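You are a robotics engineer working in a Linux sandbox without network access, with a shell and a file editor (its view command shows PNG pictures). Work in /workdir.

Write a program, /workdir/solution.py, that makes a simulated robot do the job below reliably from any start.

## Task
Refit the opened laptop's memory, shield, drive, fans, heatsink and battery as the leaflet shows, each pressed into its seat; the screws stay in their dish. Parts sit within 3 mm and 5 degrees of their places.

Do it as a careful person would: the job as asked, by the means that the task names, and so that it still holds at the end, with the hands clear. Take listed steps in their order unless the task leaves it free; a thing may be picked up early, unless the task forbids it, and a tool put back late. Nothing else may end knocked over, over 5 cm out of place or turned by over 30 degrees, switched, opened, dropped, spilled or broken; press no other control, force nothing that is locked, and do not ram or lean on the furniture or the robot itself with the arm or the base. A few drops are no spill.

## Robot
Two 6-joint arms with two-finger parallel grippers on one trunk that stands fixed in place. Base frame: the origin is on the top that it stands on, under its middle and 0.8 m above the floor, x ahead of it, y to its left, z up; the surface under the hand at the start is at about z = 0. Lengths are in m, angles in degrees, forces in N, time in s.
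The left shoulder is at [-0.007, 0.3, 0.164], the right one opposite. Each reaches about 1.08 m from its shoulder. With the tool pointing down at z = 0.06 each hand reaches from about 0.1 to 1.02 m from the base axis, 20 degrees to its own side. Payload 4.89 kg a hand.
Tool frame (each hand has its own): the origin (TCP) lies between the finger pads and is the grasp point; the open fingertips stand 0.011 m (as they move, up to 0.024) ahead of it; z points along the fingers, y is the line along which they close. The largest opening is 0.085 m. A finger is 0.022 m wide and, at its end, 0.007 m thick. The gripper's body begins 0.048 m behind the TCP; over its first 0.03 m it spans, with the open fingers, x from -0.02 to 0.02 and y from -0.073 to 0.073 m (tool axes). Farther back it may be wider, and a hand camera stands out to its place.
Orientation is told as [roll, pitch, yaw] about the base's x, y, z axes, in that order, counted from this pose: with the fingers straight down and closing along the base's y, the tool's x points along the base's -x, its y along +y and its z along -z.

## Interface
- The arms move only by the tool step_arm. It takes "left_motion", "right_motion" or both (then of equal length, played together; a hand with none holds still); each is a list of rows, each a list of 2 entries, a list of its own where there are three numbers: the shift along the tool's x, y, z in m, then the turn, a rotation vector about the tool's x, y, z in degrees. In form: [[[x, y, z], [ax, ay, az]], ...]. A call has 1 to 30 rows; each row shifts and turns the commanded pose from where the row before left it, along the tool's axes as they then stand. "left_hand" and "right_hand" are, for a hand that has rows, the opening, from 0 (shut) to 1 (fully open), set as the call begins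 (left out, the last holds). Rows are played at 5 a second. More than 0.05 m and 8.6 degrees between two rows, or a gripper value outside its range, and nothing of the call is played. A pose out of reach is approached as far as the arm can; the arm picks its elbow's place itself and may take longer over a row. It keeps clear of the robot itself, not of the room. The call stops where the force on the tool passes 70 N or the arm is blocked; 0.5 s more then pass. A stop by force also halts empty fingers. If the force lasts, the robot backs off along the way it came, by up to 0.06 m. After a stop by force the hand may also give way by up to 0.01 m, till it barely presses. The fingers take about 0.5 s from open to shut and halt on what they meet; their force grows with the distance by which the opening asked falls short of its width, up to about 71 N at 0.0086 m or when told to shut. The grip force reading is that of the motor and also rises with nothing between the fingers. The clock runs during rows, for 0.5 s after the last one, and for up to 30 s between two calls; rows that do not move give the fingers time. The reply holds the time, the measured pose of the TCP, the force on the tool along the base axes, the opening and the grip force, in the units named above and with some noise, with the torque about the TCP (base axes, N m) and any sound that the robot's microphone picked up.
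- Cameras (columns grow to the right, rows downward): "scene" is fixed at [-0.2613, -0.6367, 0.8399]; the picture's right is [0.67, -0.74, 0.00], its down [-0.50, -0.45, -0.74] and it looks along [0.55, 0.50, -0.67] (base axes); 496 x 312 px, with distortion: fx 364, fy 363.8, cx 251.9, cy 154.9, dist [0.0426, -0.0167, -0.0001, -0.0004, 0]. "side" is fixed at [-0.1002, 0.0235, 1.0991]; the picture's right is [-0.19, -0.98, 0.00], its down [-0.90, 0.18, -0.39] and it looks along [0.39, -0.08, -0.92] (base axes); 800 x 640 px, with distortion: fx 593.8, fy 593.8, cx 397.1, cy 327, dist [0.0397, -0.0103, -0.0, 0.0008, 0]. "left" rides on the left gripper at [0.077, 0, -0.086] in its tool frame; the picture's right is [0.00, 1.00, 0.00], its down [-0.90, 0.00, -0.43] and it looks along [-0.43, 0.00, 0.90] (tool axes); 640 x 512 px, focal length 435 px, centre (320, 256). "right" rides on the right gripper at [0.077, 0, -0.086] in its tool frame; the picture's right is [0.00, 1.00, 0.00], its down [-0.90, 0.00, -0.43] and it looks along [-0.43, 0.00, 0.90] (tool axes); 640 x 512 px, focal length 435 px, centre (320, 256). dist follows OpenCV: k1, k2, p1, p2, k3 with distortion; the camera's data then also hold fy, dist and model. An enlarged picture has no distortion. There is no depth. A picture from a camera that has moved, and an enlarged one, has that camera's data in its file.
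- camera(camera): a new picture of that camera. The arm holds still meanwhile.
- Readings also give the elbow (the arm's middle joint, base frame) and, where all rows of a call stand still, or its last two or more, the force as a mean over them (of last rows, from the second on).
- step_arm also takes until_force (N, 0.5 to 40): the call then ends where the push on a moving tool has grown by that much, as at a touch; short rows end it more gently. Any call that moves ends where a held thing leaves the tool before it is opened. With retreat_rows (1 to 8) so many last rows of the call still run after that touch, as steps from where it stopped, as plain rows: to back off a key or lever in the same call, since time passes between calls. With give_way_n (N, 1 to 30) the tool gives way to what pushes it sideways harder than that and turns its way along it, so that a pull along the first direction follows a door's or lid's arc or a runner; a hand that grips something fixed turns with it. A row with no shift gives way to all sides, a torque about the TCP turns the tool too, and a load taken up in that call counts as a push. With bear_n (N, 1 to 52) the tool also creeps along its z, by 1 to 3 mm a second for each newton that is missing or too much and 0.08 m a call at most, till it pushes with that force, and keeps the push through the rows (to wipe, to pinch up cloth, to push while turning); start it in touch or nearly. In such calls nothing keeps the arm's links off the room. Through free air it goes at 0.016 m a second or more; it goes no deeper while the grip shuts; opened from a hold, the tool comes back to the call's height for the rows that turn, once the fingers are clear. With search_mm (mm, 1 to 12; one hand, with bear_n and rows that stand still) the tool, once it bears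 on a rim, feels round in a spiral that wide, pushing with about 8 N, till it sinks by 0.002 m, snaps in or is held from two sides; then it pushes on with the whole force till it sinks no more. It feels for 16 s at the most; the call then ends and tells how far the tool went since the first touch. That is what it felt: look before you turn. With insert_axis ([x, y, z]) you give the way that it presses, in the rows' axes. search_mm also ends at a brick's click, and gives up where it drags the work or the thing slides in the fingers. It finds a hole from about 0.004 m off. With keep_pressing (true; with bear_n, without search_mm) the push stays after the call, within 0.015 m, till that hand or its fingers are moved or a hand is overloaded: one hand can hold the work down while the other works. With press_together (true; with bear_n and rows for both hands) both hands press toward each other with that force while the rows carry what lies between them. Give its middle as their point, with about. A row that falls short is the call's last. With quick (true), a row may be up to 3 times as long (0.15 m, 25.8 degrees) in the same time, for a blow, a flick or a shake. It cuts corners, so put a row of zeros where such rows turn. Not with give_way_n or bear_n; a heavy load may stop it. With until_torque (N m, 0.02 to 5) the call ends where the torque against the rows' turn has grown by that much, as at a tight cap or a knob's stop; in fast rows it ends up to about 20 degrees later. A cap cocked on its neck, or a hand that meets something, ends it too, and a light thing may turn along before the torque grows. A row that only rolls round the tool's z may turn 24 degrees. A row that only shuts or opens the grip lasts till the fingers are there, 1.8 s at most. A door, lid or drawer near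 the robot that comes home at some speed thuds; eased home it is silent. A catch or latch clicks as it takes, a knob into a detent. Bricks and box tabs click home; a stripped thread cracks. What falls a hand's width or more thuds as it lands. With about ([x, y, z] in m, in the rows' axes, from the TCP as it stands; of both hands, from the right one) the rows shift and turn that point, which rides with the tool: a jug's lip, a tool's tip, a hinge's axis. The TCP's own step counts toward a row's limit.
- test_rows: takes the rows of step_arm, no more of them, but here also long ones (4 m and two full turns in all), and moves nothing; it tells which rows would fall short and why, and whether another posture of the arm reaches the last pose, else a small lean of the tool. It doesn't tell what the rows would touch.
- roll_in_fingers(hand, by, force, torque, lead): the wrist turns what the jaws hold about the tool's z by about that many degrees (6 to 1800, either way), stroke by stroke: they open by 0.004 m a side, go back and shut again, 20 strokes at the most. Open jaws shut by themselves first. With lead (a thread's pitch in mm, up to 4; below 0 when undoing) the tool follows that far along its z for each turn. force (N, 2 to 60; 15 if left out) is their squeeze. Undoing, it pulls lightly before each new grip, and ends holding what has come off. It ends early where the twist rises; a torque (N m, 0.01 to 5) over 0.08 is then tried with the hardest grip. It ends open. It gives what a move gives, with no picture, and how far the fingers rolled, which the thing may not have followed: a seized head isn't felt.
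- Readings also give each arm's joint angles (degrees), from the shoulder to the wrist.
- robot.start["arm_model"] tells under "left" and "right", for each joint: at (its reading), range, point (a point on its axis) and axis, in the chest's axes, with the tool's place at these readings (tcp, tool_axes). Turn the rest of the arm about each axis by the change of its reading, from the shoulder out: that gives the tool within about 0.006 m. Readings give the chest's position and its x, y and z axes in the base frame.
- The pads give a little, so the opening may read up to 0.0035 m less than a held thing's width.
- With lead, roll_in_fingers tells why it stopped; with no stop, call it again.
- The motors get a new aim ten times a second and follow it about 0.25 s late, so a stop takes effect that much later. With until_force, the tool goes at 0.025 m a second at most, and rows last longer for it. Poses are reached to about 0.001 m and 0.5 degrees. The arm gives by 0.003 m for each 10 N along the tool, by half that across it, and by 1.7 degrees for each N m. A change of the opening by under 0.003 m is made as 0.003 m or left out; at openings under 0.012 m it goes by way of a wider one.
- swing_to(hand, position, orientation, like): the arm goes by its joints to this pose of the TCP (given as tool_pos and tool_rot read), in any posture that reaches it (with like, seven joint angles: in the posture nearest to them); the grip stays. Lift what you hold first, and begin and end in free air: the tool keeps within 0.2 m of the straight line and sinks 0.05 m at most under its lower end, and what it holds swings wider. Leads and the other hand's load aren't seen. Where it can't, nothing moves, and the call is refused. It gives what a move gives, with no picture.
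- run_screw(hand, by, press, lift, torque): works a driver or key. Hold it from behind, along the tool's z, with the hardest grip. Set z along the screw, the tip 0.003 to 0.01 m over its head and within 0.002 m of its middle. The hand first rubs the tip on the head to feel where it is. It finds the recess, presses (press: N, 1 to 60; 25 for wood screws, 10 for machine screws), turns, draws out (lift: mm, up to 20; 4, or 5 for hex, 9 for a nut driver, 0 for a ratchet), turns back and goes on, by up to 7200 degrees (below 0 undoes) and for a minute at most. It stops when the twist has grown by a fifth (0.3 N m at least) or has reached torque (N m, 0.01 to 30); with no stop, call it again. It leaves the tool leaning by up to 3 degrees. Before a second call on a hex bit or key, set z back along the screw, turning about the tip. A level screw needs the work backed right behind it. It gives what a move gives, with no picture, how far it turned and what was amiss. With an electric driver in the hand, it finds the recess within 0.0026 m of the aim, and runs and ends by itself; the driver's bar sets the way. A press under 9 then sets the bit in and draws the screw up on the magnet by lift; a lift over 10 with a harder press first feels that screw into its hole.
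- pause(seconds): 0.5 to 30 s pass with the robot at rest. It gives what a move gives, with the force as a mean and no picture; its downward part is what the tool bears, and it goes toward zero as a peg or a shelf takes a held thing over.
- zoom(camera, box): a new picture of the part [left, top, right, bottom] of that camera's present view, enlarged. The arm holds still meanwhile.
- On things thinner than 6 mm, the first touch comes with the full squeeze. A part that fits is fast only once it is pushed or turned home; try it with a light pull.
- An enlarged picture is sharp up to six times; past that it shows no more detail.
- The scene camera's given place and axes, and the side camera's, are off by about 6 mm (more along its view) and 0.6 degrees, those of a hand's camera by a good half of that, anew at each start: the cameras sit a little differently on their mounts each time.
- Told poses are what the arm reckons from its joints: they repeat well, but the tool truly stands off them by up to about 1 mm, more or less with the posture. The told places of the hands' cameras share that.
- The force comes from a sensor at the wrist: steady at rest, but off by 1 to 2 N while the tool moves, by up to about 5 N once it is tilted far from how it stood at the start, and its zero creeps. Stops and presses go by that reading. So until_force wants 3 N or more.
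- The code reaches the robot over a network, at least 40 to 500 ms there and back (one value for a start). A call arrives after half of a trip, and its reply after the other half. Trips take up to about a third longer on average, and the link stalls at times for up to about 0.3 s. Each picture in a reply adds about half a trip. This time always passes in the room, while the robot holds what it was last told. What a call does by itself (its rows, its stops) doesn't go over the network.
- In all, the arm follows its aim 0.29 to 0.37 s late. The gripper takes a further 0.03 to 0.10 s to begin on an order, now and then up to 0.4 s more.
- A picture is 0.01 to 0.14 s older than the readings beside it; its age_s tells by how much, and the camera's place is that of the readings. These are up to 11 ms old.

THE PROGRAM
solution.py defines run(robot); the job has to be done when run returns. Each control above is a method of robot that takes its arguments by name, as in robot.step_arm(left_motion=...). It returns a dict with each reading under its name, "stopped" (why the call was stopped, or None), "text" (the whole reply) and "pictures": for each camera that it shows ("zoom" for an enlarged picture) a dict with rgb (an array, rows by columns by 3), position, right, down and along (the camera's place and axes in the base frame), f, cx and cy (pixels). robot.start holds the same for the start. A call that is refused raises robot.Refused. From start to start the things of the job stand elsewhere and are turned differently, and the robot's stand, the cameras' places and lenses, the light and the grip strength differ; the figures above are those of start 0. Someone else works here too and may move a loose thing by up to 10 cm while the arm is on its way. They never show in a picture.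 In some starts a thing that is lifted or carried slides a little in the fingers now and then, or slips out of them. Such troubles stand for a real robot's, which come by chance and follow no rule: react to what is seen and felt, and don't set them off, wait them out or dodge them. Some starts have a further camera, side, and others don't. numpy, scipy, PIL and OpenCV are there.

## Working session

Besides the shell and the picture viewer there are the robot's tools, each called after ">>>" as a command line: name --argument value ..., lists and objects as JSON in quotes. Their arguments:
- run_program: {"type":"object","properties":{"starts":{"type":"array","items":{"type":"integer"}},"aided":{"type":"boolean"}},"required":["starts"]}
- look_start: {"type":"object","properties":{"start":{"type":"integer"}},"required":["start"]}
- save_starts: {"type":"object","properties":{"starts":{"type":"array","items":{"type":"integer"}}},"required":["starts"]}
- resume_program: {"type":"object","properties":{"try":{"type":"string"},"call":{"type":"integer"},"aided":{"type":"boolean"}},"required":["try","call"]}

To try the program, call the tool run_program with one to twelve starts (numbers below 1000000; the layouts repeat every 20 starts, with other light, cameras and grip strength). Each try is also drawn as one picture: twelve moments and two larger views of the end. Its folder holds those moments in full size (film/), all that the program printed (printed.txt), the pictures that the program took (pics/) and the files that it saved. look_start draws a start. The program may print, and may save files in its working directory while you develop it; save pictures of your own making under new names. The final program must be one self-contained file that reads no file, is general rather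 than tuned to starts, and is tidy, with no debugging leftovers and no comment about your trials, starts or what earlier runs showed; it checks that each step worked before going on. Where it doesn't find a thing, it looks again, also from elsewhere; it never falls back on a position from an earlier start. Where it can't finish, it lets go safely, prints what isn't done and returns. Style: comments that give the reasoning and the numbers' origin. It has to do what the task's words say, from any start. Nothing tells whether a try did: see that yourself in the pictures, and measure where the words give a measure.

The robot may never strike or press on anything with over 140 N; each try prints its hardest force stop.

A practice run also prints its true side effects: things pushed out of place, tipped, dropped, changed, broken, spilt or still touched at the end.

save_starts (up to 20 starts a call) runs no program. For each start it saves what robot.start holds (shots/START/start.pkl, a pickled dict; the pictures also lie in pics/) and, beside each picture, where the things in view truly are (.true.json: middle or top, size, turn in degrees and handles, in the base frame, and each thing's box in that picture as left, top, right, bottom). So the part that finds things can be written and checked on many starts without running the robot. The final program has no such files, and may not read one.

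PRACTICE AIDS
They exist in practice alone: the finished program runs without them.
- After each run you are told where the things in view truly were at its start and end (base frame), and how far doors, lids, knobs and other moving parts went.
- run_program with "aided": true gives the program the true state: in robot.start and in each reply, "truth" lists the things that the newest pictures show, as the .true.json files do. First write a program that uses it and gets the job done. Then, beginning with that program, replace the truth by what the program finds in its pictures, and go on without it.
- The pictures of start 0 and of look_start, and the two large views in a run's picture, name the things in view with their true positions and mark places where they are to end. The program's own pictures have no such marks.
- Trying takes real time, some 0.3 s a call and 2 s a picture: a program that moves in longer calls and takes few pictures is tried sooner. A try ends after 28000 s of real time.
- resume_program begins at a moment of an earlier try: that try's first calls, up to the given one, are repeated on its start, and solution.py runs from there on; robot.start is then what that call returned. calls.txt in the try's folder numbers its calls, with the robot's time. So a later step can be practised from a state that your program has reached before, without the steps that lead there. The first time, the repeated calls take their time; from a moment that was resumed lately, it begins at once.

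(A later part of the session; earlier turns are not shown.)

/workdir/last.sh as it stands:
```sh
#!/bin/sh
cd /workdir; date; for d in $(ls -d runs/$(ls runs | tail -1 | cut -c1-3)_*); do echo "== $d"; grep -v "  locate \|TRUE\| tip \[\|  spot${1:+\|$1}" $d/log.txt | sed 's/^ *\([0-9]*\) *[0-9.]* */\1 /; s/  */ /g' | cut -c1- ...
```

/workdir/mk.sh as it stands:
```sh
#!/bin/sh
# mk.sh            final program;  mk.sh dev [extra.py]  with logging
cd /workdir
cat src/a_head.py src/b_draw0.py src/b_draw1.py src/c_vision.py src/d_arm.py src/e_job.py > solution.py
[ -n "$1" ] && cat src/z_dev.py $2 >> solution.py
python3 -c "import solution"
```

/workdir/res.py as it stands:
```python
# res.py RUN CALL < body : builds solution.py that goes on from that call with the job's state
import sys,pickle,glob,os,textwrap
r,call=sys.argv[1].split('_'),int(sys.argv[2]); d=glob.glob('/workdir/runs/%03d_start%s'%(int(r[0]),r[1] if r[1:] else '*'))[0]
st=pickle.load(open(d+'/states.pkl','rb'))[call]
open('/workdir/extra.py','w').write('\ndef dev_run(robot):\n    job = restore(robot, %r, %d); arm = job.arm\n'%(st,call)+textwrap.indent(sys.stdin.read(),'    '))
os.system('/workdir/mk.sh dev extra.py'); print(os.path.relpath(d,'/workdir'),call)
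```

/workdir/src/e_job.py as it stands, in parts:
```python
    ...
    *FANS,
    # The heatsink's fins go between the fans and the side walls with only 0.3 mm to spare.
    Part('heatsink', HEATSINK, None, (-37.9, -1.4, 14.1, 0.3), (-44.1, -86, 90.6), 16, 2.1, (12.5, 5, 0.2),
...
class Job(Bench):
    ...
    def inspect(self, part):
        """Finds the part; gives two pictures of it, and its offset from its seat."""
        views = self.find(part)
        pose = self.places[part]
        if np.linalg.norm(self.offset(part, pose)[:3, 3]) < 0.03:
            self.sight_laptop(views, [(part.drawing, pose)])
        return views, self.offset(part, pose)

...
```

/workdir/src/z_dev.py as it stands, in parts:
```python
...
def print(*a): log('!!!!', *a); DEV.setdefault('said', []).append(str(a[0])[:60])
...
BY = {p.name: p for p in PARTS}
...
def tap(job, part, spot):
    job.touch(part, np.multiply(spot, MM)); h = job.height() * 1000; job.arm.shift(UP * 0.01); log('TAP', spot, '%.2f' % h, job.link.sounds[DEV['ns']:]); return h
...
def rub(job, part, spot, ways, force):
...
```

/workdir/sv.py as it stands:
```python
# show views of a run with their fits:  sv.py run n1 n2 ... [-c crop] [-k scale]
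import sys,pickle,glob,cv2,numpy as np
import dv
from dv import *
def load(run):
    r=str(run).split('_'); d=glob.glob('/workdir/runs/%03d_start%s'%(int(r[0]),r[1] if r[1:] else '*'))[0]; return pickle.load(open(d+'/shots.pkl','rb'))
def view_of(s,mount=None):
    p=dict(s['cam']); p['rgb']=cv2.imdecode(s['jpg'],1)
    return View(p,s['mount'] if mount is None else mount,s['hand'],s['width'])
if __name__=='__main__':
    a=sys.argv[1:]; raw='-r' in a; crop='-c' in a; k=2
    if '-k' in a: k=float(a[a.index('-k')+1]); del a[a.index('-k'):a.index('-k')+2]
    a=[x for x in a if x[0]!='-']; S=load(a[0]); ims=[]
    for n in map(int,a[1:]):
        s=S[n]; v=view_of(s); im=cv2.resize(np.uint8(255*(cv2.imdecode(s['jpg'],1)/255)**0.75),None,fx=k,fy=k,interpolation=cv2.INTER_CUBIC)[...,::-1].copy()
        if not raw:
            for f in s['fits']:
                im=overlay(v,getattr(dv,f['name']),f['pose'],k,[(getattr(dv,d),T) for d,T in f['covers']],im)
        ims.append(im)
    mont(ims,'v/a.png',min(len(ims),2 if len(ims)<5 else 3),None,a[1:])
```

View /workdir/runs/003_start4/x_leaf.png

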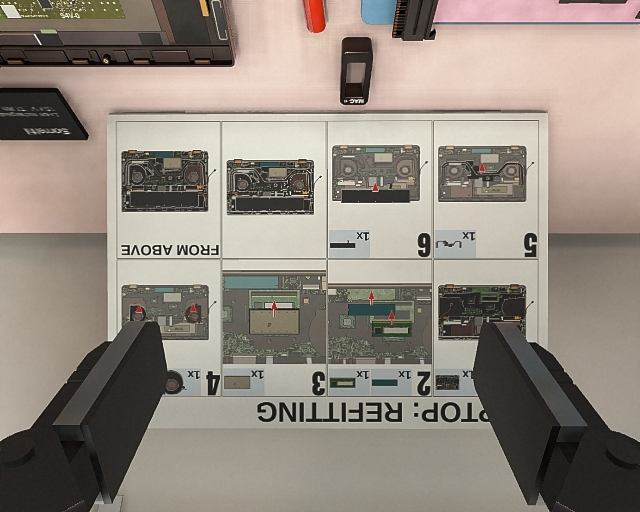

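```bash
cd /workdir && for s in 0 2 6; do echo "== $s"; grep "PRESSED\|SEATED\|INSPECT heat\|>> place heat\|!!!!" runs/064_start$s/log.txt | sed -n '/SEATED black/,$p' | sed 's/^ *\([0-9]*\) *[0-9.]* */\1 /; s/  */ /g; s/PRESSED //; s/heatsink/H/; s/INSPECT/I/; s/[][]//g; s/.snap./S/g; s/.pop./P/g' | cut -c1-150 | awk 'NR<75'; done
```

```text
== 0
704 ==== SEATED black fan (-0.06 -0.01 -0.17 | -0.63 0.21 0.44)
708 I H left (84.72 480.09 4.66 | -0.78 0.17 -0.36)
717 >> place H
718 !!!! H: the heatsink is not between the fingers
728 I H left (13.37 479.84 4.38 | -0.70 -0.20 -0.71)
738 >> place H
764 I H left (-0.20 -0.55 2.27 | 0.64 -0.16 -0.01)
773 H 165 proud 2.68 left -0.7 t:17.53 20:15.61P 10:15.64 2:16.08 
790 H -161 proud 5.79 right 9.9 t:20.38 20:17.62 10:17.81 2:19.89 S
802 H 5 proud 5.01 right 2.5 t:19.64S 10:18.77 25:16.12 50:15.47 25:15.21P 10:15.84 2:16.37 
818 H 5 proud 1.81 right 1.7 t:16.44 10:15.90 25:15.67 50:15.37 25:15.55 10:15.83 2:16.41 
830 brown fan 0 proud -0.30 right 0.0 t:14.13S 10:14.01 2:14.03 
843 brown fan 0 proud -0.50 right 0.7 t:13.93 10:13.81 25:13.79 50:13.73 25:13.81 10:13.85 2:14.10 
866 black fan 0 proud -0.53 left 0.4 t:13.71 10:13.71 25:13.59 50:13.61 25:13.63 10:13.63 2:13.69 
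871 I H left (0.06 -0.65 2.58 | 0.77 -0.29 -0.65)
882 >> place H
903 I H left (0.23 0.03 5.00 | -0.02 -0.20 -0.18)
913 H 165 proud 4.67 left 0.1 t:19.51 20:14.27P 10:14.43 2:15.93 
930 H -161 proud 1.08 right 7.9 t:15.72 20:13.88 10:14.04 2:15.66 
942 H 5 proud 1.39 right 3.3 t:16.04 10:15.78 25:14.45S 10:14.59 2:14.64 
951 !!!! H: the heatsink is not under the fingers
966 I H left (-0.10 -0.06 0.79 | 0.53 -0.09 -0.25)
975 H 165 proud 0.08 left 0.4 t:14.79 40:14.31 25:14.43 10:14.61 2:14.87 
994 H -161 proud 0.10 right 8.3 t:14.68 40:13.87 25:13.99 10:14.29 2:14.58 
1014 H 5 proud 0.46 left 0.9 t:15.01 10:14.93 25:14.81 50:14.52 25:14.73 10:14.81 2:14.76 
1024 brown fan 0 proud -0.30 left -0.3 t:14.01P, S 10:13.91 2:13.89 
1040 brown fan 0 proud -0.08 left 0.3 t:14.23 10:14.13 25:14.13 50:14.01 25:14.09 10:14.19 2:14.19 
1049 black fan 0 proud -0.31 left -0.1 t:13.91P 10:14.09S 2:14.11 
1065 black fan 0 proud 0.09 left 0.2 t:14.31 10:14.19 25:14.09 50:14.09 25:14.11 10:14.23 2:14.31 
1079 H 5 proud 0.08 left 0.4 t:14.63 10:14.53 25:14.49S 10:14.61 2:14.77P 
1095 H 5 proud 0.32 left 1.0 t:14.87 10:14.83 25:14.69 50:14.57 25:14.60 10:14.68 2:14.76 
1100 I H left (0.18 -0.09 -0.27 | 0.15 0.03 -0.33)
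1100 ==== SEATED H (0.18 -0.09 -0.27 | 0.15 0.03 -0.33)
1123 !!!! battery: the battery is not where it was
1143 !!!! battery: the battery is not between the fingers
1165 !!!! battery: the battery is not between the fingers
1215 battery 0 proud 1.79 right 0.3 t:16.69 10:16.49 25:15.53S 10:15.63 2:15.57 
1220 ==== SEATED battery (0.04 0.40 0.25 | -0.32 -0.40 -0.12)
== 2
516 ==== SEATED black fan (-0.18 0.10 0.05 | -1.53 -0.09 -0.14)
520 I H left (78.00 491.70 3.12 | -0.99 0.16 -0.87)
533 >> place H
565 I H left (-0.24 0.12 2.99 | 0.67 -0.41 -0.01)
575 H 165 proud 2.40 left 7.5 t:17.34 20:14.81P 10:14.90S 2:15.90P 
585 H -161 proud 1.12 left -0.1 t:15.31 20:13.61 10:14.81 2:15.51 
601 H 5 proud 1.46 left 3.0 t:15.95 10:15.60 25:15.05 50:14.42S 25:14.60 10:14.84 2:14.89 
614 H 5 proud 0.30 left 2.7 t:14.80 10:14.62 25:14.41 50:14.70 25:14.77 10:14.59 2:15.24 
634 brown fan 0 proud -0.61 right -0.2 t:13.91S 10:13.89 2:13.91 P
643 brown fan 0 proud -0.83 right -0.2 t:13.69P, S 10:13.59 2:13.69 P
653 brown fan 0 proud -0.61 right 0.2 t:13.91P, S 10:13.93 2:14.01 
665 black fan 0 proud -0.17 right 0.2 t:13.81 10:13.73 25:13.71 50:13.57 25:13.71 10:13.73 2:13.69 
670 I H right (-0.28 -0.36 1.16 | 0.85 -0.18 0.16)
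689 H 165 proud 0.94 left 8.2 t:15.68 40:15.48 25:15.60 10:15.64P 2:15.70 
703 H -161 proud -0.51 left 0.5 t:14.03 40:13.53 25:13.73 10:13.87 2:13.93 
715 H 5 proud 0.36 left 2.3 t:14.91 10:14.75 25:14.51 50:14.35 25:14.52 10:14.98 2:14.91 
735 brown fan 0 proud -0.11 right 0.5 t:14.25S 10:14.19 2:14.25 
748 brown fan 0 proud -0.35 right 0.5 t:14.01 10:13.91 25:13.81 50:13.83 25:13.81 10:13.89 2:14.03 
762 black fan 0 proud -0.41 right 0.5 t:13.81 10:13.73 25:13.71 50:13.57 25:13.71 10:13.69 2:13.93 
767 I H right (-0.03 -0.47 0.23 | 0.57 -0.07 0.02)
767 ==== SEATED H (-0.03 -0.47 0.23 | 0.57 -0.07 0.02)
846 battery 0 proud -0.25 left 0.2 t:14.71 10:14.81S 2:15.19 
851 ==== SEATED battery (-0.21 0.86 1.85 | -0.01 -7.79 -0.14)
== 6
325 ==== SEATED black fan (-0.04 0.28 -0.09 | -1.45 1.11 -0.37)
329 I H left (85.36 480.36 4.73 | -0.76 0.33 -0.38)
338 >> place H
358 I H left (0.51 -0.42 4.74 | -0.26 -0.44 -0.19)
370 H 165 proud 4.52 left -0.7 t:19.01 20:16.58P 10:16.66 2:16.90 
387 H -161 proud 5.68 right 8.0 t:20.53 20:17.87 10:14.56 2:15.52 
399 H 5 proud 2.55 right 1.4 t:17.12 10:16.65 25:15.67 50:15.61 25:15.65 10:16.20 2:16.55 
407 brown fan 0 proud -0.03 right 0.1 t:14.11S 10:14.01 2:14.01 P
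415 brown fan 0 proud -0.13 right 0.1 t:14.01P, S 10:13.91 2:14.09 
428 brown fan 0 proud 0.07 right 0.3 t:14.21 10:14.09 25:14.13 50:14.01 25:14.09 10:14.11 2:14.19 
449 black fan 0 proud 0.72 left 0.3 t:15.11 10:15.03 25:14.99 50:14.91 25:15.03 10:14.99 2:15.17 
454 I H left (0.24 -0.44 2.00 | 0.49 0.61 -0.51)
464 >> place H
485 I H left (0.03 -0.43 2.43 | 0.67 0.20 -0.18)
494 H 165 proud 3.48 left -0.6 t:18.09P, S 20:16.40P 10:16.46 2:16.90 
512 H -161 proud 1.02 right 10.1 t:15.97 20:14.21 10:14.41 2:15.37 
528 H 5 proud 2.45 right 1.2 t:17.12 10:16.65 25:15.67 50:15.52 25:15.79 10:16.40 2:16.60 
537 brown fan 0 proud -0.05 right -0.2 t:14.19S 10:14.09 2:14.31 
550 brown fan 0 proud 0.05 right 0.4 t:14.29 10:14.17 25:14.23 50:14.11 25:14.11 10:14.21 2:14.25 
570 black fan 0 proud 0.63 left 0.3 t:15.11 10:15.09 25:15.09 50:15.01 25:15.09 10:15.13 2:15.17 
575 I H left (-0.19 -0.55 2.15 | 0.62 -0.20 -0.42)
585 H 165 proud 3.73 left -0.8 t:18.31 40:16.14P 25:16.20 10:16.42 2:17.08 
606 H -161 proud 1.03 right 8.2 t:15.78 40:14.33 25:14.42 10:14.63 2:15.71 
619 H 5 proud 2.46 right 1.6 t:17.02 10:16.17 25:15.63 50:15.57 25:15.63 10:16.20P 2:16.65 
635 H 5 proud 2.13 right 1.2 t:16.69 10:16.42 25:15.83 50:15.72 25:15.60 10:16.08 2:16.54 
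644 brown fan 0 proud -0.20 right -0.1 t:13.99S 10:13.99 2:14.31 
660 brown fan 0 proud 0.32 right 0.5 t:14.51 10:14.39 25:14.33 50:14.31 25:14.29 10:14.45 2:14.03 
676 black fan 0 proud 0.72 left 0.1 t:15.03S 10:14.93 2:15.21 
688 black fan 0 proud 0.92 left 0.4 t:15.23 10:15.13 25:15.09 50:15.03 25:15.13 10:15.11 2:15.25 
693 I H left (0.25 -0.50 2.47 | 0.72 0.05 -0.65)
704 >> place H
727 I H left (0.03 -0.54 2.58 | 0.73 0.42 -0.22)
736 H 165 proud 4.05 left -0.2 t:18.29P, S 20:16.40 10:16.65 2:17.19 
753 H -161 proud 5.77 right 10.3 t:20.45P 20:18.69 10:18.87 2:19.54S 
766 H 5 proud 4.15 right 0.8 t:18.50 10:18.15 25:17.52 50:17.41 25:17.50P 10:17.83 2:17.48P 
777 H 5 proud 3.35 right 4.1 t:17.70S 10:17.44 2:17.70 
790 H 5 proud 3.20 right 1.0 t:17.55 10:17.39 25:17.22 50:16.83 25:17.04 10:17.18 2:17.62 
803 brown fan 0 proud 0.26 right 0.2 t:14.13 10:14.01 25:13.99 50:13.91 25:13.99 10:14.03 2:14.21 
819 black fan 0 proud 0.82 left 0.0 t:15.01S 10:15.01 2:15.33 
835 black fan 0 proud 1.24 left 0.1 t:15.43 10:15.31 25:15.29 50:15.21 25:15.29 10:15.33 2:15.41 
840 I H left (3.47 -0.11 3.27 | 0.40 -0.72 -2.08)
852 >> place H
882 I H left (0.99 -0.58 3.17 | 1.01 0.46 -0.41)
891 >> place H
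910 I H left (0.67 -0.62 3.12 | 1.08 0.63 -0.35)
919 >> place H
952 I H left (0.95 -0.56 3.11 | 1.10 0.49 -0.37)
965 >> place H
981 I H left (0.42 -0.67 3.18 | 1.10 0.36 -0.29)
989 H 165 proud 7.48 left -0.2 t:21.69P, S 20:20.57 10:21.49 2:21.89 
1007 H -161 proud 0.85 right 9.3 t:15.51 20:14.47 10:14.49 2:15.47P 
1023 H 5 proud 3.96 right 1.2 t:18.29 10:17.92 25:17.80 50:17.51 25:17.74 10:17.94 2:18.10 
1037 brown fan 0 proud 0.44 right 0.3 t:14.29 10:14.13 25:14.11 50:14.03 25:13.99 10:14.17 2:14.09 
1054 black fan 0 proud 1.16 left -0.2 t:15.33S 10:15.29 2:15.31 
1067 black fan 0 proud 0.74 left 0.1 t:14.91 10:14.89 25:14.81 50:14.71 25:14.83 10:14.91 2:14.99 
1072 I H left (-0.12 -0.24 3.00 | 0.98 1.31 -0.54)
1085 H 165 proud 7.05 left 1.3 t:21.49 40:20.08 25:20.14 10:20.30 2:19.69P, P 
1103 H -161 proud 0.83 right 8.3 t:15.68 40:14.07 25:14.18 10:14.61 2:15.49 
1114 H 5 proud 2.47 right 3.2 t:17.00 10:16.55 25:15.72S 10:16.34P 2:16.49 
1127 H 5 proud 2.25 right 1.4 t:16.79 10:16.52 25:15.70 50:15.69S 25:15.79P 10:16.42 2:16.59 
1139 H 5 proud 2.22 right 1.4 t:16.75 10:16.40 25:15.89 50:15.79 25:15.90 10:16.36 2:16.68 
1148 brown fan 0 proud 0.04 right -0.1 t:14.11S 10:13.99 2:14.23 
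1164 brown fan 0 proud 0.34 right 0.6 t:14.41 10:14.31 25:14.33 50:14.21 25:14.29 10:14.33 2:14.35 
1180 black fan 0 proud 0.84 left -0.2 t:15.21S 10:15.11 2:15.19 
1193 black fan 0 proud 0.92 left 0.2 t:15.29 10:15.19 25:15.17 50:15.13 25:15.21 10:15.23 2:15.49 
1198 I H left (-0.03 -0.58 2.56 | 0.73 0.44 -0.27)
1209 >> place H
1235 I H left (0.09 -0.16 2.32 | 0.47 0.67 0.05)
1243 H 165 proud 2.88 left 0.3 t:17.29P, P 20:15.13 10:15.33 2:16.49S 
1260 H -161 proud 1.19 right 9.8 t:16.08 20:14.03 10:14.63 2:15.91P 
1270 H 5 proud 1.68 right 3.1 t:16.22 10:15.97 25:14.73S, S 10:14.84 2:15.17 P
1284 H 5 proud -0.04 right 3.1 t:14.50P, S, P 10:14.25 25:14.17S 10:14.65 2:14.89 P, P
1294 H 5 proud 0.18 right 3.0 t:14.72P, P 10:14.45 25:14.39S 10:14.55 2:14.67 
1307 brown fan 0 proud 0.06 right 0.2 t:14.11S, P 10:14.01 25:13.99 50:13.89 25:13.99 10:14.03 2:14.13 
```

```bash
cd /workdir && for s in 0 2 6; do echo "== $s"; grep "PRESSED\|SEATED" runs/064_start$s/log.txt | sed '/SEATED black/q' | sed 's/^ *\([0-9]*\) *[0-9.]* */\1 /; s/  */ /g; s/PRESSED //; s/heatsink/H/; s/INSPECT/I/; s/[][]//g; s/.snap./S/g; s/.pop./P/g' | cut -c1-150 | awk 'NR<22'; done; grep -h "heard" runs/064_start6/calls.txt | head -3; sed -n 1,3p runs/064_start6/calls.txt | cut -c1-300; cat runs/064_start6/printed.txt | head -20
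```

```text
== 0
83 memory 0 proud 1.38 left 0.1 t:14.61 10:14.41 25:14.11 50:12.77S 25:13.09 10:13.31 2:13.31 
88 ==== SEATED memory (-0.01 -0.05 0.21 | -0.33 0.01 0.13)
392 shield 0 proud 1.89 left 1.0 t:16.69 10:16.07 25:15.75 50:15.51 25:15.70 10:16.32 2:16.12 
638 brown fan 0 proud -0.09 right 0.4 t:13.95S 10:13.89 2:13.85 
643 ==== SEATED brown fan (-0.02 -0.20 -0.10 | 0.09 -0.18 -0.15)
699 black fan 0 proud -0.07 left -0.1 t:14.01S 10:14.01 2:14.01 
704 ==== SEATED black fan (-0.06 -0.01 -0.17 | -0.63 0.21 0.44)
== 2
79 memory 0 proud 1.44 right -0.1 t:14.61 10:14.29 25:13.87 50:12.62S 25:12.85 10:13.19 2:13.31 
84 ==== SEATED memory (0.06 -0.06 0.11 | -0.32 -0.81 -0.56)
365 shield 0 proud 0.75 right 0.2 t:15.41 10:14.99 25:13.73S 10:13.91 2:14.29 
370 ==== SEATED shield (-0.11 -0.08 -0.13 | 0.22 -0.97 0.09)
450 brown fan 0 proud -0.12 right -0.1 t:14.11S 10:14.11 2:14.01 
455 ==== SEATED brown fan (0.04 -0.24 -0.27 | 0.38 -0.19 0.07)
511 black fan 0 proud -0.57 left -0.2 t:13.61S 10:13.51 2:13.31 
516 ==== SEATED black fan (-0.18 0.10 0.05 | -1.53 -0.09 -0.14)
== 6
62 memory 0 proud 2.11 left -0.1 t:15.63 10:15.29 25:14.75 50:13.52S 25:13.75 10:13.97 2:14.31 
67 ==== SEATED memory (-0.24 -0.07 1.79 | 0.51 1.36 1.15)
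155 drive 0 proud 1.08 left 0.1 t:14.51S 10:14.33 2:14.41 
160 ==== SEATED drive (0.09 -0.98 3.65 | -0.40 5.20 -0.24)
202 shield 0 proud 1.47 left 0.1 t:16.41 10:16.01 25:14.61S 10:14.93 2:15.21 
207 ==== SEATED shield (-0.14 -0.11 0.10 | 0.05 -0.90 0.06)
261 brown fan 0 proud -0.26 right -0.2 t:14.11S 10:13.99 2:14.21 
266 ==== SEATED brown fan (-0.07 -0.12 -0.16 | -0.33 -0.38 0.10)
320 black fan 0 proud 0.59 left -0.2 t:15.19S 10:15.09 2:15.39 
325 ==== SEATED black fan (-0.04 0.28 -0.09 | -1.45 1.11 -0.37)
1 1.4 s step_arm
2 3.4 s step_arm
3 4.9 s step_arm
real 3667 s; 4 troubles; ssssspspspspsppsspspsppsspspsppspspssppspsspspsppsspsspspspspspspspsps 6 seated
```

```bash
cd /workdir && python3 -c "
import sv
S=sv.load('64_6')
k=sorted(S)[-1]
for t in S[k]['truth']: print({a:b for a,b in t.items() if a!='box'})
" | cut -c1-400 | head -20
```

```text
{'name': 'memory module', 'centre': [0.226, -0.269, 0.012], 'size': [0.067, 0.03, 0.003], 'yaw': -89.0, 'tilt': 0, 'foot_top_z': [0.011, 0.013]}
{'name': 'memory shield', 'centre': [0.224, -0.269, 0.012], 'size': [0.074, 0.043, 0.004], 'yaw': -90.0, 'tilt': 0, 'foot_top_z': [0.01, 0.014]}
{'name': 'teal ssd', 'centre': [0.188, -0.303, 0.012], 'size': [0.08, 0.022, 0.002], 'yaw': -90.0, 'tilt': 0, 'foot_top_z': [0.011, 0.013]}
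{'name': 'brown cooling fan', 'centre': [0.271, -0.182, 0.011], 'size': [0.071, 0.091, 0.006], 'yaw': -90.0, 'tilt': 0, 'foot_top_z': [0.008, 0.014]}
{'name': 'black cooling fan', 'centre': [0.274, -0.407, 0.011], 'size': [0.081, 0.086, 0.006], 'yaw': -92.0, 'tilt': 0, 'foot_top_z': [0.008, 0.014]}
{'name': 'heatsink', 'centre': [0.262, -0.3, 0.011], 'size': [0.353, 0.113, 0.007], 'yaw': -90.0, 'tilt': 0, 'foot_top_z': [0.008, 0.015]}
{'name': 'laptop battery', 'centre': [0.359, -0.302, 0.013], 'size': [0.284, 0.088, 0.006], 'yaw': -90.0, 'tilt': 0, 'foot_top_z': [0.01, 0.016]}
{'name': 'keyboard ribbon cable', 'centre': [0.338, -0.314, 0.009], 'handles': [[0.32, -0.314, 0.011]], 'moves': 'turns', 'axis': [0.0, 1.0, 0.0], 'pivot': [0.362, -0.314, 0.009], 'now': 0.0, 'shut_open': [0.0, 50.0]}
{'name': 'touchpad ribbon cable', 'centre': [0.337, -0.276, 0.009], 'handles': [[0.319, -0.276, 0.011]], 'moves': 'turns', 'axis': [0.0, 1.0, 0.0], 'pivot': [0.361, -0.277, 0.009], 'now': 0.0, 'shut_open': [0.0, 50.0]}
{'name': 'keyboard connector latch', 'centre': [0.314, -0.314, 0.012], 'handles': [[0.316, -0.314, 0.012]], 'moves': 'turns', 'axis': [0.0, -1.0, 0.0], 'pivot': [0.313, -0.314, 0.012], 'now': -0.0, 'shut_open': [0.0, 90.0]}
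{'name': 'touchpad connector latch', 'centre': [0.314, -0.276, 0.012], 'handles': [[0.315, -0.276, 0.012]], 'moves': 'turns', 'axis': [0.0, -1.0, 0.0], 'pivot': [0.313, -0.276, 0.012], 'now': -0.0, 'shut_open': [0.0, 90.0]}
{'name': 'backlight ribbon cable', 'centre': [0.326, -0.339, 0.01], 'handles': [[0.32, -0.339, 0.011]], 'moves': 'turns', 'axis': [0.0, 1.0, 0.0], 'pivot': [0.338, -0.339, 0.009], 'now': -0.0, 'shut_open': [0.0, 50.0]}
{'name': 'backlight connector latch', 'centre': [0.315, -0.339, 0.012], 'handles': [[0.316, -0.339, 0.012]], 'moves': 'turns', 'axis': [0.0, -1.0, 0.0], 'pivot': [0.313, -0.339, 0.012], 'now': -0.0, 'shut_open': [0.0, 90.0]}
{'name': 'sensor ribbon cable', 'centre': [0.327, -0.35, 0.01], 'handles': [[0.32, -0.35, 0.011]], 'moves': 'turns', 'axis': [0.0, 1.0, 0.0], 'pivot': [0.34, -0.35, 0.009], 'now': -0.0, 'shut_open': [0.0, 50.0]}
{'name': 'sensor connector latch', 'centre': [0.315, -0.35, 0.012], 'handles': [[0.316, -0.35, 0.012]], 'moves': 'turns', 'axis': [0.0, -1.0, 0.0], 'pivot': [0.313, -0.35, 0.012], 'now': -0.0, 'shut_open': [0.0, 90.0]}
{'name': 'laptop lid', 'centre': [0.299, -0.3, 0.003], 'handles': [[0.424, -0.3, 0.003]], 'moves': 'turns', 'axis': [0.0, 1.0, 0.0], 'pivot': [0.175, -0.3, 0.006], 'now': -0.0, 'shut_open': [0.0, 135.0]}
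```

```bash
cd /workdir && cat runs/0[56]*/log.txt | grep -o "heard[^']*" | sort | uniq -c | sort -rn | head; grep heard runs/064_start0/log.txt | awk '$1>900' | sed 's/  */ /g' | cut -c1-210; python3 -c "
s='ssssspspspspsppsspspsppsspsppspspssppspsspspsppsspsspspspspspspspspsps'
import numpy as np
print(np.cumsum([1 if c=='s' else -1 for c in s])-5)"
```

```text
     65 heard: snap
     47 heard: pop
      4 heard: snap, pop
      2 heard: pop, pop
      1 heard: snap, snap
      1 heard: pop, snap
910 1768.5 left {'give_way_n': 2, 'bear_n': 20} tip [ 279.03 -136.14 14.33] [-0.1, -0.3, 0.3] F [0.6, 0.6, 18.2] w 0.0 60.6 ['heard: pop']
939 1841.5 right {'give_way_n': 2, 'bear_n': 25} tip [ 263.26 -295.67 15.07] [0.1, 3.2, 0.3] F [-1.0, -0.2, 24.2] w 0.0 60.6 ['heard: snap']
1021 2040.5 left {'until_force': 3.5} tip [ 254.76 -180.4 14.03] [0.0, 0.1, 0.7] F [0.1, 0.3, -0.4] w 0.0 55.7 ['heard: pop, snap', 'stopped in row 9 (leftthe force on the tool changed by']
1046 2092.1 left {'until_force': 3.5} tip [ 253.44 -414.32 13.93] [0.2, -0.1, 0.7] F [0.0, -0.1, -0.1] w 0.0 52.2 ['heard: pop', 'stopped in row 9 (leftthe force on the tool changed by']
1047 2094.7 left {'give_way_n': 2, 'bear_n': 10} tip [ 253.98 -414.8 14.13] [0.0, -0.2, 0.7] F [0.6, 1.3, 10.2] w 0.0 59.8 ['heard: snap']
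1076 2152.4 left {'give_way_n': 2, 'bear_n': 25} tip [ 273.62 -295.21 14.53] [-0.5, 0.2, 0.4] F [-0.7, 0.2, 24.3] w 0.0 60.9 ['heard: snap']
1078 2157.6 left {'give_way_n': 2, 'bear_n': 2} tip [ 272.87 -294.06 14.83] [0.1, 0.3, 0.4] F [-0.4, 0.6, 2.3] w 0.0 60.6 ['heard: pop']
1212 2451.1 right {'give_way_n': 2, 'bear_n': 25} tip [ 372. -301.66 15.53] [0.1, 0.0, 0.2] F [-1.2, 1.9, 24.6] w 0.0 61.3 ['heard: snap']
[-4 -3 -2 -1  0 -1  0 -1  0 -1  0 -1  0 -1 -2 -1  0 -1  0 -1  0 -1 -2 -1
  0 -1  0 -1 -2 -1 -2 -1 -2 -1  0 -1 -2 -1 -2 -1  0 -1  0 -1  0 -1 -2 -1
  0 -1  0  1  0  1  0  1  0  1  0  1  0  1  0  1  0  1  0  1  0  1]
```

```bash
cd /workdir && grep "heard\|PRESSED\|INSPECT\|>>" runs/064_start6/log.txt | awk '$1>1235' | sed 's/  */ /g; s/.give_way_n.: 2, //; s/, .stopped.*//; s/ w 0.0 [0-9.]*//' | sed 's/\(PRESSED [a-z]* [a-z]* *[-0-9]* proud [-0-9.]* [a-z]*\).*/\1/' | cut -c1-150 | head -90
```

```text
1242 2611.5 left {'bear_n': 2} tip [ 278.32 -133.6 16.53] [0.0, 0.2, 0.5] F [1.0, 0.2, 2.2] ['heard: snap']
1243 2613.9 PRESSED heatsink 165 proud 2.88 left
1259 2657.3 right {'bear_n': 2} tip [ 269.02 -459.89 17.78] [-0.1, 9.8, 0.7] F [-0.1, -0.3, 2.9] ['heard: pop']
1260 2659.7 PRESSED heatsink -161 proud 1.19 right
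1267 2674.6 right {'bear_n': 25} tip [ 264.12 -295.19 15.37] [-0.2, 3.3, 0.3] F [0.5, -2.1, 23.3] ['heard: snap, snap']
1270 2682.1 right {} tip [ 262.4 -294.86 44.96] [-0.1, 3.1, 0.7] F [0.4, -0.1, -0.8] ['heard: pop']
1270 2682.1 PRESSED heatsink 5 proud 1.68 right
1279 2696.6 right {'until_force': 3.5} tip [ 263.29 -294.9 15.29] [-0.2, 4.1, 0.6] F [0.3, 0.1, 0.3] ['heard: snap, pop'
1281 2701.7 right {'bear_n': 25} tip [ 263.31 -294.94 14.76] [-0.3, 3.1, 0.6] F [0.1, 1.3, 22.7] ['heard: snap']
1284 2709.1 right {} tip [ 262.01 -294.94 45.06] [-0.3, 3.1, 0.6] F [0.1, -0.1, -0.6] ['heard: pop, pop']
1284 2709.1 PRESSED heatsink 5 proud -0.04 right
1291 2723.3 right {'bear_n': 25} tip [ 263.85 -294.87 14.96] [0.1, 3.0, 0.6] F [-0.4, 0.7, 26.5] ['heard: snap']
1294 2730.8 PRESSED heatsink 5 proud 0.18 right
1300 2741.4 right {'until_force': 3.5} tip [ 255.36 -179.74 14.13] [-0.1, 0.1, 1.0] F [0.6, -0.1, 0.4] ['heard: snap, pop'
1307 2759.1 PRESSED brown fan 0 proud 0.06 right
1321 2788.1 PRESSED brown fan 0 proud 0.24 right
1335 2828.3 left {'until_force': 3.5} tip [ 254.58 -413.06 15.13] [0.1, -0.2, -0.1] F [0.8, 0.6, 1.4] ['heard: snap'
1338 2835.7 PRESSED black fan 0 proud 0.69 left
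1351 2864.2 PRESSED black fan 0 proud 0.89 left
1356 2871.4 INSPECT heatsink left (-0.17 -0.33 1.05 | 0.68 0.27 0.05)
1365 2894.6 PRESSED heatsink 165 proud 0.87 left
1380 2934.1 right {'bear_n': 40} tip [ 269.31 -460.69 15.93] [-0.4, 9.1, 0.3] F [-2.0, -0.9, 39.5] ['heard: snap']
1381 2936.6 right {'bear_n': 25} tip [ 269.3 -460.65 15.89] [-0.3, 8.4, 0.4] F [-1.8, -0.1, 27.4] ['heard: pop']
1383 2941.8 right {'bear_n': 2} tip [ 268.52 -460.12 16.37] [0.0, 8.1, 0.4] F [1.1, -1.3, 2.4] ['heard: snap']
1384 2944.2 right {} tip [ 267.68 -459.22 45.87] [0.0, 8.2, 0.4] F [-0.3, -0.3, -0.5] ['heard: pop']
1384 2944.2 PRESSED heatsink -161 proud -0.17 right
1393 2959.4 right {'until_force': 3.5} tip [ 263.43 -295.13 15.69] [0.2, 4.0, 0.4] F [0.2, -0.1, -0.2] ['heard: snap, pop'
1395 2964.5 right {'bear_n': 25} tip [ 263.74 -295.13 15.06] [0.2, 3.0, 0.4] F [0.5, 0.8, 23.2] ['heard: snap']
1397 2969.6 right {'bear_n': 2} tip [ 262.49 -294.92 15.16] [0.2, 2.9, 0.4] F [0.4, 0.0, 2.7] ['heard: pop']
1398 2972.0 PRESSED heatsink 5 proud 0.33 right
1405 2986.1 right {'bear_n': 25} tip [ 263.06 -295.07 14.97] [0.1, 3.2, 0.4] F [0.3, 0.6, 23.3] ['heard: snap']
1407 2991.3 right {'bear_n': 2} tip [ 261.85 -295.27 15.06] [0.1, 3.0, 0.4] F [-0.6, -0.1, 3.4] ['heard: pop']
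1408 2993.7 PRESSED heatsink 5 proud 0.13 right
1416 3009.2 right {'bear_n': 25} tip [ 262.85 -294.91 14.96] [0.0, 3.0, 0.4] F [0.4, 1.0, 23.6] ['heard: snap, pop']
1420 3018.4 right {'bear_n': 2} tip [ 261.96 -294.96 15.13] [0.1, 1.3, 0.3] F [1.0, 0.3, 2.8] ['heard: snap']
1421 3020.8 right {} tip [ 261.77 -294.86 44.64] [0.1, 1.5, 0.4] F [0.1, 0.0, -0.6] ['heard: pop']
1421 3020.8 PRESSED heatsink 5 proud 0.13 right
1436 3051.7 PRESSED brown fan 0 proud 0.20 right
1450 3092.5 left {'until_force': 3.5} tip [ 254.08 -414.16 14.93] [0.1, -0.2, -0.2] F [0.4, -0.2, 1.4] ['heard: snap'
1453 3100.0 left {} tip [ 254.18 -413.66 44.73] [0.1, -0.2, -0.2] F [0.0, 0.1, 1.0] ['heard: pop']
1453 3100.0 PRESSED black fan 0 proud 0.45 left
1465 3126.6 PRESSED black fan 0 proud 0.75 left
1478 3163.7 INSPECT battery right (162.12 -133.79 -10.06 | -1.87 0.13 -175.54)
1478 3163.7 >> pick battery
1488 3183.6 >> place battery
1519 3244.9 INSPECT battery right (0.13 0.71 3.54 | 0.15 -5.25 -0.10)
1526 3260.8 right {'bear_n': 25} tip [ 372.04 -300.04 15.53] [-0.1, -0.1, -0.4] F [-0.3, 1.2, 23.0] ['heard: snap']
1529 3268.3 PRESSED battery 0 proud 2.01 right
1541 3295.3 PRESSED battery 0 proud 0.81 right
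1546 3302.5 INSPECT battery right (0.12 0.10 0.23 | -0.19 -0.14 -0.11)
```

```bash
cd /workdir && grep -H "PROBE drag\|RUB\|SWEEP" runs/0[3-6]*/log.txt | sed 's/runs\///; s/\/log.txt//; s/  */ /g' | cut -c1-330 | tail -14
```

```text
042_start12:236 444.3 PROBE drag (-20, 161, 14) 0.1,-0.1 z16.53 F-2.6,1.9,6 | 0.2,-0.1 z16.53 F0.2,1.2,6 | -0.1,0.2 z16.33 F-0.6,1.7,8 | -0.1,0.2 z16.43 F0.3,1.5,5 | -0.1,0.2 z16.43 F-2.3,2.0,6 | 1.2,0.3 z16.73 F-1.9,0.9,4 | 1.9,0.1 z16.43 F-3.1,1.6,6 | 1.9,0.1 z16.43 F0.2,0.8,5 | 1.6,0.2 z16.43 F-0.4,0.9,5 | 0.8,0.4 z16.63 F-0.
042_start12:256 479.5 PROBE drag (-20, -160, 14) 0.1,-0.1 z15.83 F-1.2,1.1,5 | 0.0,-0.0 z15.83 F1.0,1.1,7 | -1.1,-0.4 z16.13 F0.4,1.2,7 | -1.0,-0.4 z16.13 F-2.0,1.3,5 | -0.2,-0.6 z15.63 F-3.5,1.3,5 | 0.6,-0.5 z15.63 F-2.5,1.7,7 | 1.9,-0.2 z14.53 F-1.6,1.5,6 | 1.4,-0.2 z14.43 F-0.9,0.9,6 | 1.2,-0.3 z14.63 F-0.8,1.1,6 | 0.1,-0.3 z
042_start12:275 512.8 PROBE drag (-20, 161, 14) 0.1,-0.1 z16.73 F-2.2,0.9,6 | 0.1,-0.1 z16.83 F-2.3,1.0,6 | 0.1,-0.6 z16.73 F-1.6,3.4,6 | 0.1,-0.7 z16.73 F-2.2,1.4,6 | 0.2,-0.6 z16.73 F-2.7,-1.6,6 | 0.5,0.4 z16.63 F-0.9,-3.0,5 | 0.6,0.6 z16.63 F-0.5,-4.2,5 | 0.6,0.6 z16.63 F-3.0,-2.6,6 | 0.6,0.5 z16.63 F-2.7,0.6,6 | 0.7,0.2 z16.
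042_start12:295 548.4 PROBE drag (-20, -160, 14) 0.0,-0.1 z15.13 F-1.7,0.6,5 | 0.0,-1.0 z14.33 F-1.4,2.7,6 | 0.3,-1.5 z14.43 F-1.2,2.7,6 | 0.3,-1.4 z14.43 F-1.6,0.7,6 | 0.4,-1.4 z14.43 F-2.0,-2.5,5 | -0.1,-0.6 z14.33 F-1.8,-2.7,5 | 0.3,0.4 z14.33 F-2.7,-1.9,7 | 0.3,0.4 z14.43 F-1.9,0.6,6 | 0.3,0.0 z14.33 F-1.6,2.6,6 | 0.2,0.0 z1
043_start12:389 747.0 PROBE drag (-20, 161, 14) 0.0,-0.0 z16.83 F-2.3,0.5,6 | -0.4,-0.0 z16.83 F2.1,-0.3,5 | -0.7,0.5 z16.93 F2.1,-0.4,5 | -2.0,0.3 z16.83 F2.3,-1.1,5 | -2.4,0.4 z16.83 F2.4,-1.0,6 | -3.6,0.3 z16.83 F-0.3,-1.6,1
043_start12:404 774.0 PROBE drag (-20, 161, 14) 0.0,0.0 z16.63 F-3.4,0.6,7 | 0.1,0.6 z16.73 F-1.3,-4.9,6 | 0.0,1.0 z16.73 F-1.6,-6.1,6 | 0.1,2.3 z16.63 F-2.1,-7.4,6 | -0.3,2.8 z16.63 F-2.2,0.6,3
043_start12:419 800.3 PROBE drag (-20, -160, 14) -0.0,-0.0 z15.33 F-1.8,0.8,5 | 0.0,0.0 z15.63 F-0.7,0.1,2
049_start12:406 779.6 PROBE drag (-20, 161, 14) 0.3,-0.1 z16.63 F-2.0,-0.5,7 | 0.4,-0.1 z16.63 F-1.3,-3.5,8 | 0.0,0.4 z16.73 F-2.2,-5.8,9 | -0.7,0.1 z16.73 F-0.1,-0.7,1
053_start12:355 649.8 SWEEP 30.0,143.6 z16.5 F-1.3,-0.6,0.9 | 29.3,144.5 z16.5 F-0.9,-0.1,1.0 | 29.2,145.4 z16.3 F-0.7,0.1,1.0 | 29.4,146.3 z16.3 F-1.0,0.2,1.1 | 29.7,147.4 z16.3 F-0.5,0.0,0.6
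059_start12:337 619.7 SWEEP 35.0,152.9 z16.6 F-0.9,-0.4,0.6 | 34.5,154.1 z16.5 F-0.5,-0.2,0.8 | 34.6,155.1 z16.5 F-0.7,-1.0,0.8 | 34.4,155.7 z16.6 F-1.3,-2.3,0.8 | 34.2,156.7 z16.5 F-1.9,-2.5,1.3 | 34.5,157.4 z16.6 F-1.2,-3.3,0.8 | 34.5,157.8 z16.8 F-1.7,-4.4,0.5 | 34.9,158.7 z16.9 F-1.3,-6.1,1.0
061_start12:342 629.0 SWEEP 15.1,151.8 z17.4 F-0.6,-0.2,1.0 | 15.3,152.5 z17.2 F-0.5,0.4,1.4 | 14.5,153.7 z17.2 F-0.8,0.0,0.7 | 14.7,154.7 z17.4 F-0.4,-1.0,1.0 | 15.0,155.7 z17.4 F-0.4,-1.4,1.6 | 15.0,156.3 z17.2 F-1.5,-3.3,1.5 | 14.9,156.4 z17.2 F-1.6,-4.4,1.5 | 15.1,156.5 z17.0 F-1.6,-4.6,3.7 | 15.3,156.4 z16.0 F-1.4,-4.8,4.0 
062_start12:248 419.3 SWEEP 14.5,149.7 z14.6 F-1.6,0.6,8.6 | 14.5,149.7 z14.6 F-1.6,-2.6,6.7 | 14.2,150.7 z14.5 F0.1,-3.4,6.3 | 14.3,151.5 z14.4 F-2.1,-3.4,6.5 | 14.4,152.3 z14.5 F-2.2,-3.9,6.4 | 14.1,153.3 z14.7 F0.3,-5.1,6.1 | 14.5,154.1 z14.7 F-0.2,-7.7,5.7 | 14.5,154.1 z14.7 F-2.0,-4.2,6.4 | 14.5,154.0 z14.7 F-1.2,-0.7,6.7 |
063_start12:341 633.2 RUB (18, 165, 0.3) t17.83 | 0.2,-0.7 z14.13 F-1,1,21 |01 0.2,-0.6 z14.13 F-2,-2,21 |01 0.2,-0.5 z14.13 F-2,-1,20 |01 0.2,-0.4 z14.23 F0,-7,19p |01 0.4,0.1 z14.23 F-0,-9,19s |0-1 0.5,0.2 z14.23 F-2,-7,20 |0-1 0.5,0.1 z14.23 F-2,-3,20 | 0.1,-0.1 z14.33 F-2,1,12 | -1.3,0.2 z15.43 F1,0,3
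```

```bash
cd /workdir && python3 res.py 64_6 485 <<'EOF'
H = BY['heatsink']
rub(job, H, (18, 161, 0.3), [(0,1)]*6 + [(-1,0)]*3 + [(1,0)]*5, 18)
job.inspect(H)
tap(job, H, (18, 165, 0.3))
EOF
```

```text
runs/064_start6 485
```

>>> resume_program --try "runs/064_start6" --call 485

```text
start 6: the program ran to its end; ended at 1060 s after 35 calls; force stops 0; side effects: none; picture: runs/065_start6/film.png
truly, at the start (base frame, m): memory module middle [0.235, 0.12, 0.016], turned -90.0 degrees; memory shield middle [0.17, 0.12, 0.013], turned -90.0 degrees; teal ssd middle [0.203, 0.025, 0.016], turned 0.0 degrees; brown cooling fan middle [0.191, 0.317, 0.018], turned -90.0 degrees; black cooling fan middle [0.195, 0.227, 0.018], turned -90.0 degrees; heatsink middle [0.342, 0.181, 0.016], turned -90.0 degrees; laptop battery middle [0.548, -0.434, 0.003], turned 95.0 degrees; red antenna lead middle [0.362, -0.503, 0.045], turned to 150.0 degrees (shut 0.0, open 150.0); keyboard ribbon cable middle [0.338, -0.314, 0.009], turned to -0.0 degrees (shut 0.0, open 50.0); sensor ribbon cable middle [0.327, -0.35, 0.01], turned to -0.0 degrees (shut 0.0, open 50.0); usb board ribbon cable middle [0.331, -0.38, 0.009], turned to -0.0 degrees (shut 0.0, open 50.0); backlight ribbon cable middle [0.326, -0.339, 0.01], turned to -0.0 degrees (shut 0.0, open 50.0); keyboard connector latch middle [0.314, -0.314, 0.012], turned to -0.0 degrees (shut 0.0, open 90.0); touchpad ribbon cable middle [0.338, -0.276, 0.009], turned to -0.0 degrees (shut 0.0, open 50.0); bit magnetiser middle [0.435, -0.021, 0.01], turned -90.0 degrees; laptop lid middle [0.299, -0.3, 0.003], turned to -0.0 degrees (shut 0.0, open 135.0)
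truly, at the end (base frame, m): memory module middle [0.227, -0.268, 0.012], turned -89.0 degrees; memory shield middle [0.225, -0.268, 0.012], turned -90.0 degrees; teal ssd middle [0.189, -0.302, 0.012], turned -90.0 degrees; brown cooling fan middle [0.271, -0.181, 0.011], turned -90.0 degrees; black cooling fan middle [0.274, -0.407, 0.011], turned -90.0 degrees; heatsink middle [0.257, -0.298, 0.015], turned -92.0 degrees; laptop battery middle [0.548, -0.434, 0.003], turned 95.0 degrees; white antenna lead middle [0.272, -0.102, 0.005], turned to 0.0 degrees (shut 0.0, open 150.0); left fan wheel middle [0.283, -0.179, 0.011], turned to -0.1 degrees (shut 0.0, open 360.0); audio board connector latch middle [0.314, -0.217, 0.012], turned to -0.0 degrees (shut 0.0, open 90.0); audio board ribbon cable middle [0.325, -0.216, 0.01], turned to -0.0 degrees (shut 0.0, open 50.0); red screwdriver middle [0.33, -0.062, 0.007], turned 98.0 degrees; touchpad connector latch middle [0.314, -0.275, 0.012], turned to -0.0 degrees (shut 0.0, open 90.0); touchpad ribbon cable middle [0.338, -0.275, 0.009], turned to 0.0 degrees (shut 0.0, open 50.0); opened laptop middle [0.298, -0.299, 0.012], turned -90.0 degrees; laptop lid middle [0.299, -0.299, 0.003], turned to -0.0 degrees (shut 0.0, open 135.0)
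truly, parts that move: red antenna lead turns from 0 (shut) to 150 (open) degrees: 150 at the start, 150 to 150 on the way, 150 at the end; keyboard ribbon cable turns from 0 (shut) to 50 (open) degrees: -0 at the start, -0 to -0 on the way, 0 at the end; sensor ribbon cable turns from 0 (shut) to 50 (open) degrees: -0 at the start, -0 to -0 on the way, -0 at the end; usb board ribbon cable turns from 0 (shut) to 50 (open) degrees: -0 at the start, -0 to -0 on the way, -0 at the end; backlight ribbon cable turns from 0 (shut) to 50 (open) degrees: -0 at the start, -0 to -0 on the way, -0 at the end; keyboard connector latch turns from 0 (shut) to 90 (open) degrees: -0 at the start, -0 to -0 on the way, -0 at the end; touchpad ribbon cable turns from 0 (shut) to 50 (open) degrees: -0 at the start, -0 to -0 on the way, 0 at the end; laptop lid turns from 0 (shut) to 135 (open) degrees: -0 at the start, -0 to -0 on the way, -0 at the end
real 120 s; 0 troubles; ssssspspspsp 5 seated
```

```bash
cd /workdir && W=900 ./last.sh
```

```text
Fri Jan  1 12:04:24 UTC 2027
== runs/065_start6
507 RUB (18, 161, 0.3) t18.23 | 0.3,-0.8 z16.53 F-1,3,19 |01 0.4,-0.7 z16.53 F-2,-1,17 |01 0.4,-0.6 z16.53 F-2,-4,18 |01 0.6,-0.5 z16.33 F-1,-7,18 |01 0.4,0.2 z16.53 F-2,-9,17 |01 0.3,0.6 z16.54 F-1,-10,17 |01 0.3,1.3 z16.34 F-2,-10,19 |-10 0.3,1.2 z16.34 F1,-10,16 |-10 0.1,1.3 z16.34 F4,-9,18 |-10 -0.2,1.7 z16.54 F6,-8,18 |10 -0.3,1.7 z16.44 F4,-9,18 |10 -0.2,1.7 z16.44 F1,-10,16 |10 -0.3,1.7 z16.44 F-2,-9,19 |10 -0.0,1.8 z16.43 F-5,-8,18 |10 0.2,1.7 z16.23 F-7,-8,18 | 0.2,1.6 z16.43 F1,0,10 | -0.3,2.6 z16.73 F-0,1,1
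512 INSPECT heatsink left (-4.57 0.76 3.35 | -0.83 -0.85 -1.83)
520 TAP (18, 165, 0.3) 17.09 []
```

```bash
cd /workdir && for d in runs/0[45]*_start12 runs/06[0-3]*_start12; do if grep -q "RELEASE" $d/log.txt; then echo "== $d $(head -1 $d/log.txt | cut -c1-4)"; grep "RELEASE\|INSPECT\|TAP\|heard" $d/log.txt | sed 's/^ *\([0-9]*\) *[0-9.]* */\1 /; s/  */ /g; s/INSPECT heatsink left/I/; s/TAP (18, \([-0-9]*\), 0.3)/T\1/; s/left {.*heard: \([a-z, ]*\).*/\1/' | tr '\n' ' ' | sed 's/[0-9]* RELEASE/\nR/g; s/ [0-9]* T/ T/g; s/ [0-9]* I / I /g; s/\[\]//g' | cut -c1-230; echo; fi; done
```

```text
== runs/060_start12 283 
291 I (76.20 492.85 5.95 | -0.83 0.44 0.85) I (75.88 490.71 5.33 | -0.91 0.52 1.40) 
R (-0.8, 0.5, 0.1) 7 3 (-1.14 0.27 4.90 | -0.54 0.61 0.03) I (-0.04 -0.45 2.21 | 0.78 -0.25 0.06) T165 17.63  T-161 15.53  I (-0.07 -0.50 2.01 | 0.68 -0.16 -0.02) 
R (-0.8, 0.1, 0.1) 7 7 (-0.77 0.11 7.00 | -0.17 0.44 0.04) I (0.02 -0.23 2.12 | 0.73 -0.28 -0.18) T165 18.11  T-161 15.21  I (-0.06 -0.27 2.22 | 0.76 -0.45 -0.18) 403 pop 404 snap 409 pop 
R (-0.8, 0.9, 0.1) 7 7 (-0.99 0.82 6.96 | 0.19 0.22 0.04) I (0.06 -0.27 1.96 | 0.66 0.05 -0.24) T165 17.69  T-161 15.43  I (-0.05 -0.41 2.13 | 0.74 -0.25 -0.22) 453 snap 
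R (0, 0.5, 0.1) 7 7 (0.07 0.42 7.00 | 0.01 0.06 0.15) I (-0.08 0.11 2.37 | 0.85 -0.08 -0.24) T165 18.89  T-161 15.51  I (-0.03 0.14 2.31 | 0.79 0.02 -0.25) 490 pop 497 snap 505 pop 
R (-1.5, 0.5, 0.1) 7 7 (-1.30 0.60 6.79 | -0.11 0.19 -0.04) I (-1.10 0.12 4.00 | -0.37 0.10 -0.13) T165 16.03  T-161 20.73  I (-1.08 0.10 3.99 | -0.39 0.03 -0.14) 564 snap 
R (-0.8, -0.3, 0.1) 7 7 (-0.39 -0.01 7.12 | 0.03 0.09 -0.03) I (0.20 0.34 1.75 | 0.57 0.20 -0.15) T165 15.71  T-161 15.59  

== runs/062_start12   8 
22 I (76.47 492.94 4.16 | -0.89 0.31 0.82) 
R (0, 1.2, 0) 7 7 (-0.78 1.82 7.28 | 0.08 0.00 0.37) I (-0.14 -0.65 1.64 | 0.52 -0.19 -0.02) T165 17.11  T-161 15.41  I (-0.05 -0.49 1.50 | 0.48 -0.07 -0.04) 
R (0, -1.2, 0) 7 7 (0.12 -1.42 7.16 | -0.19 -0.13 0.08) I (2.96 -0.81 1.80 | 0.65 0.25 -0.96) T165 17.51  T-161 15.63  I (2.95 -0.80 1.78 | 0.65 0.28 -0.97) 
R (1, 0, 0.5) 7 7 (1.46 -0.35 6.84 | -0.12 -0.07 0.51) I (1.64 -1.25 2.85 | -0.23 -0.48 0.24) T165 16.83  T-161 17.93  I (-0.05 -0.63 1.29 | 0.39 0.07 -0.26) I (-0.04 -0.67 1.46 | 0.41 -0.01 -0.26) I (-0.07 -0.68 1.38 | 0.44 -0.06
```

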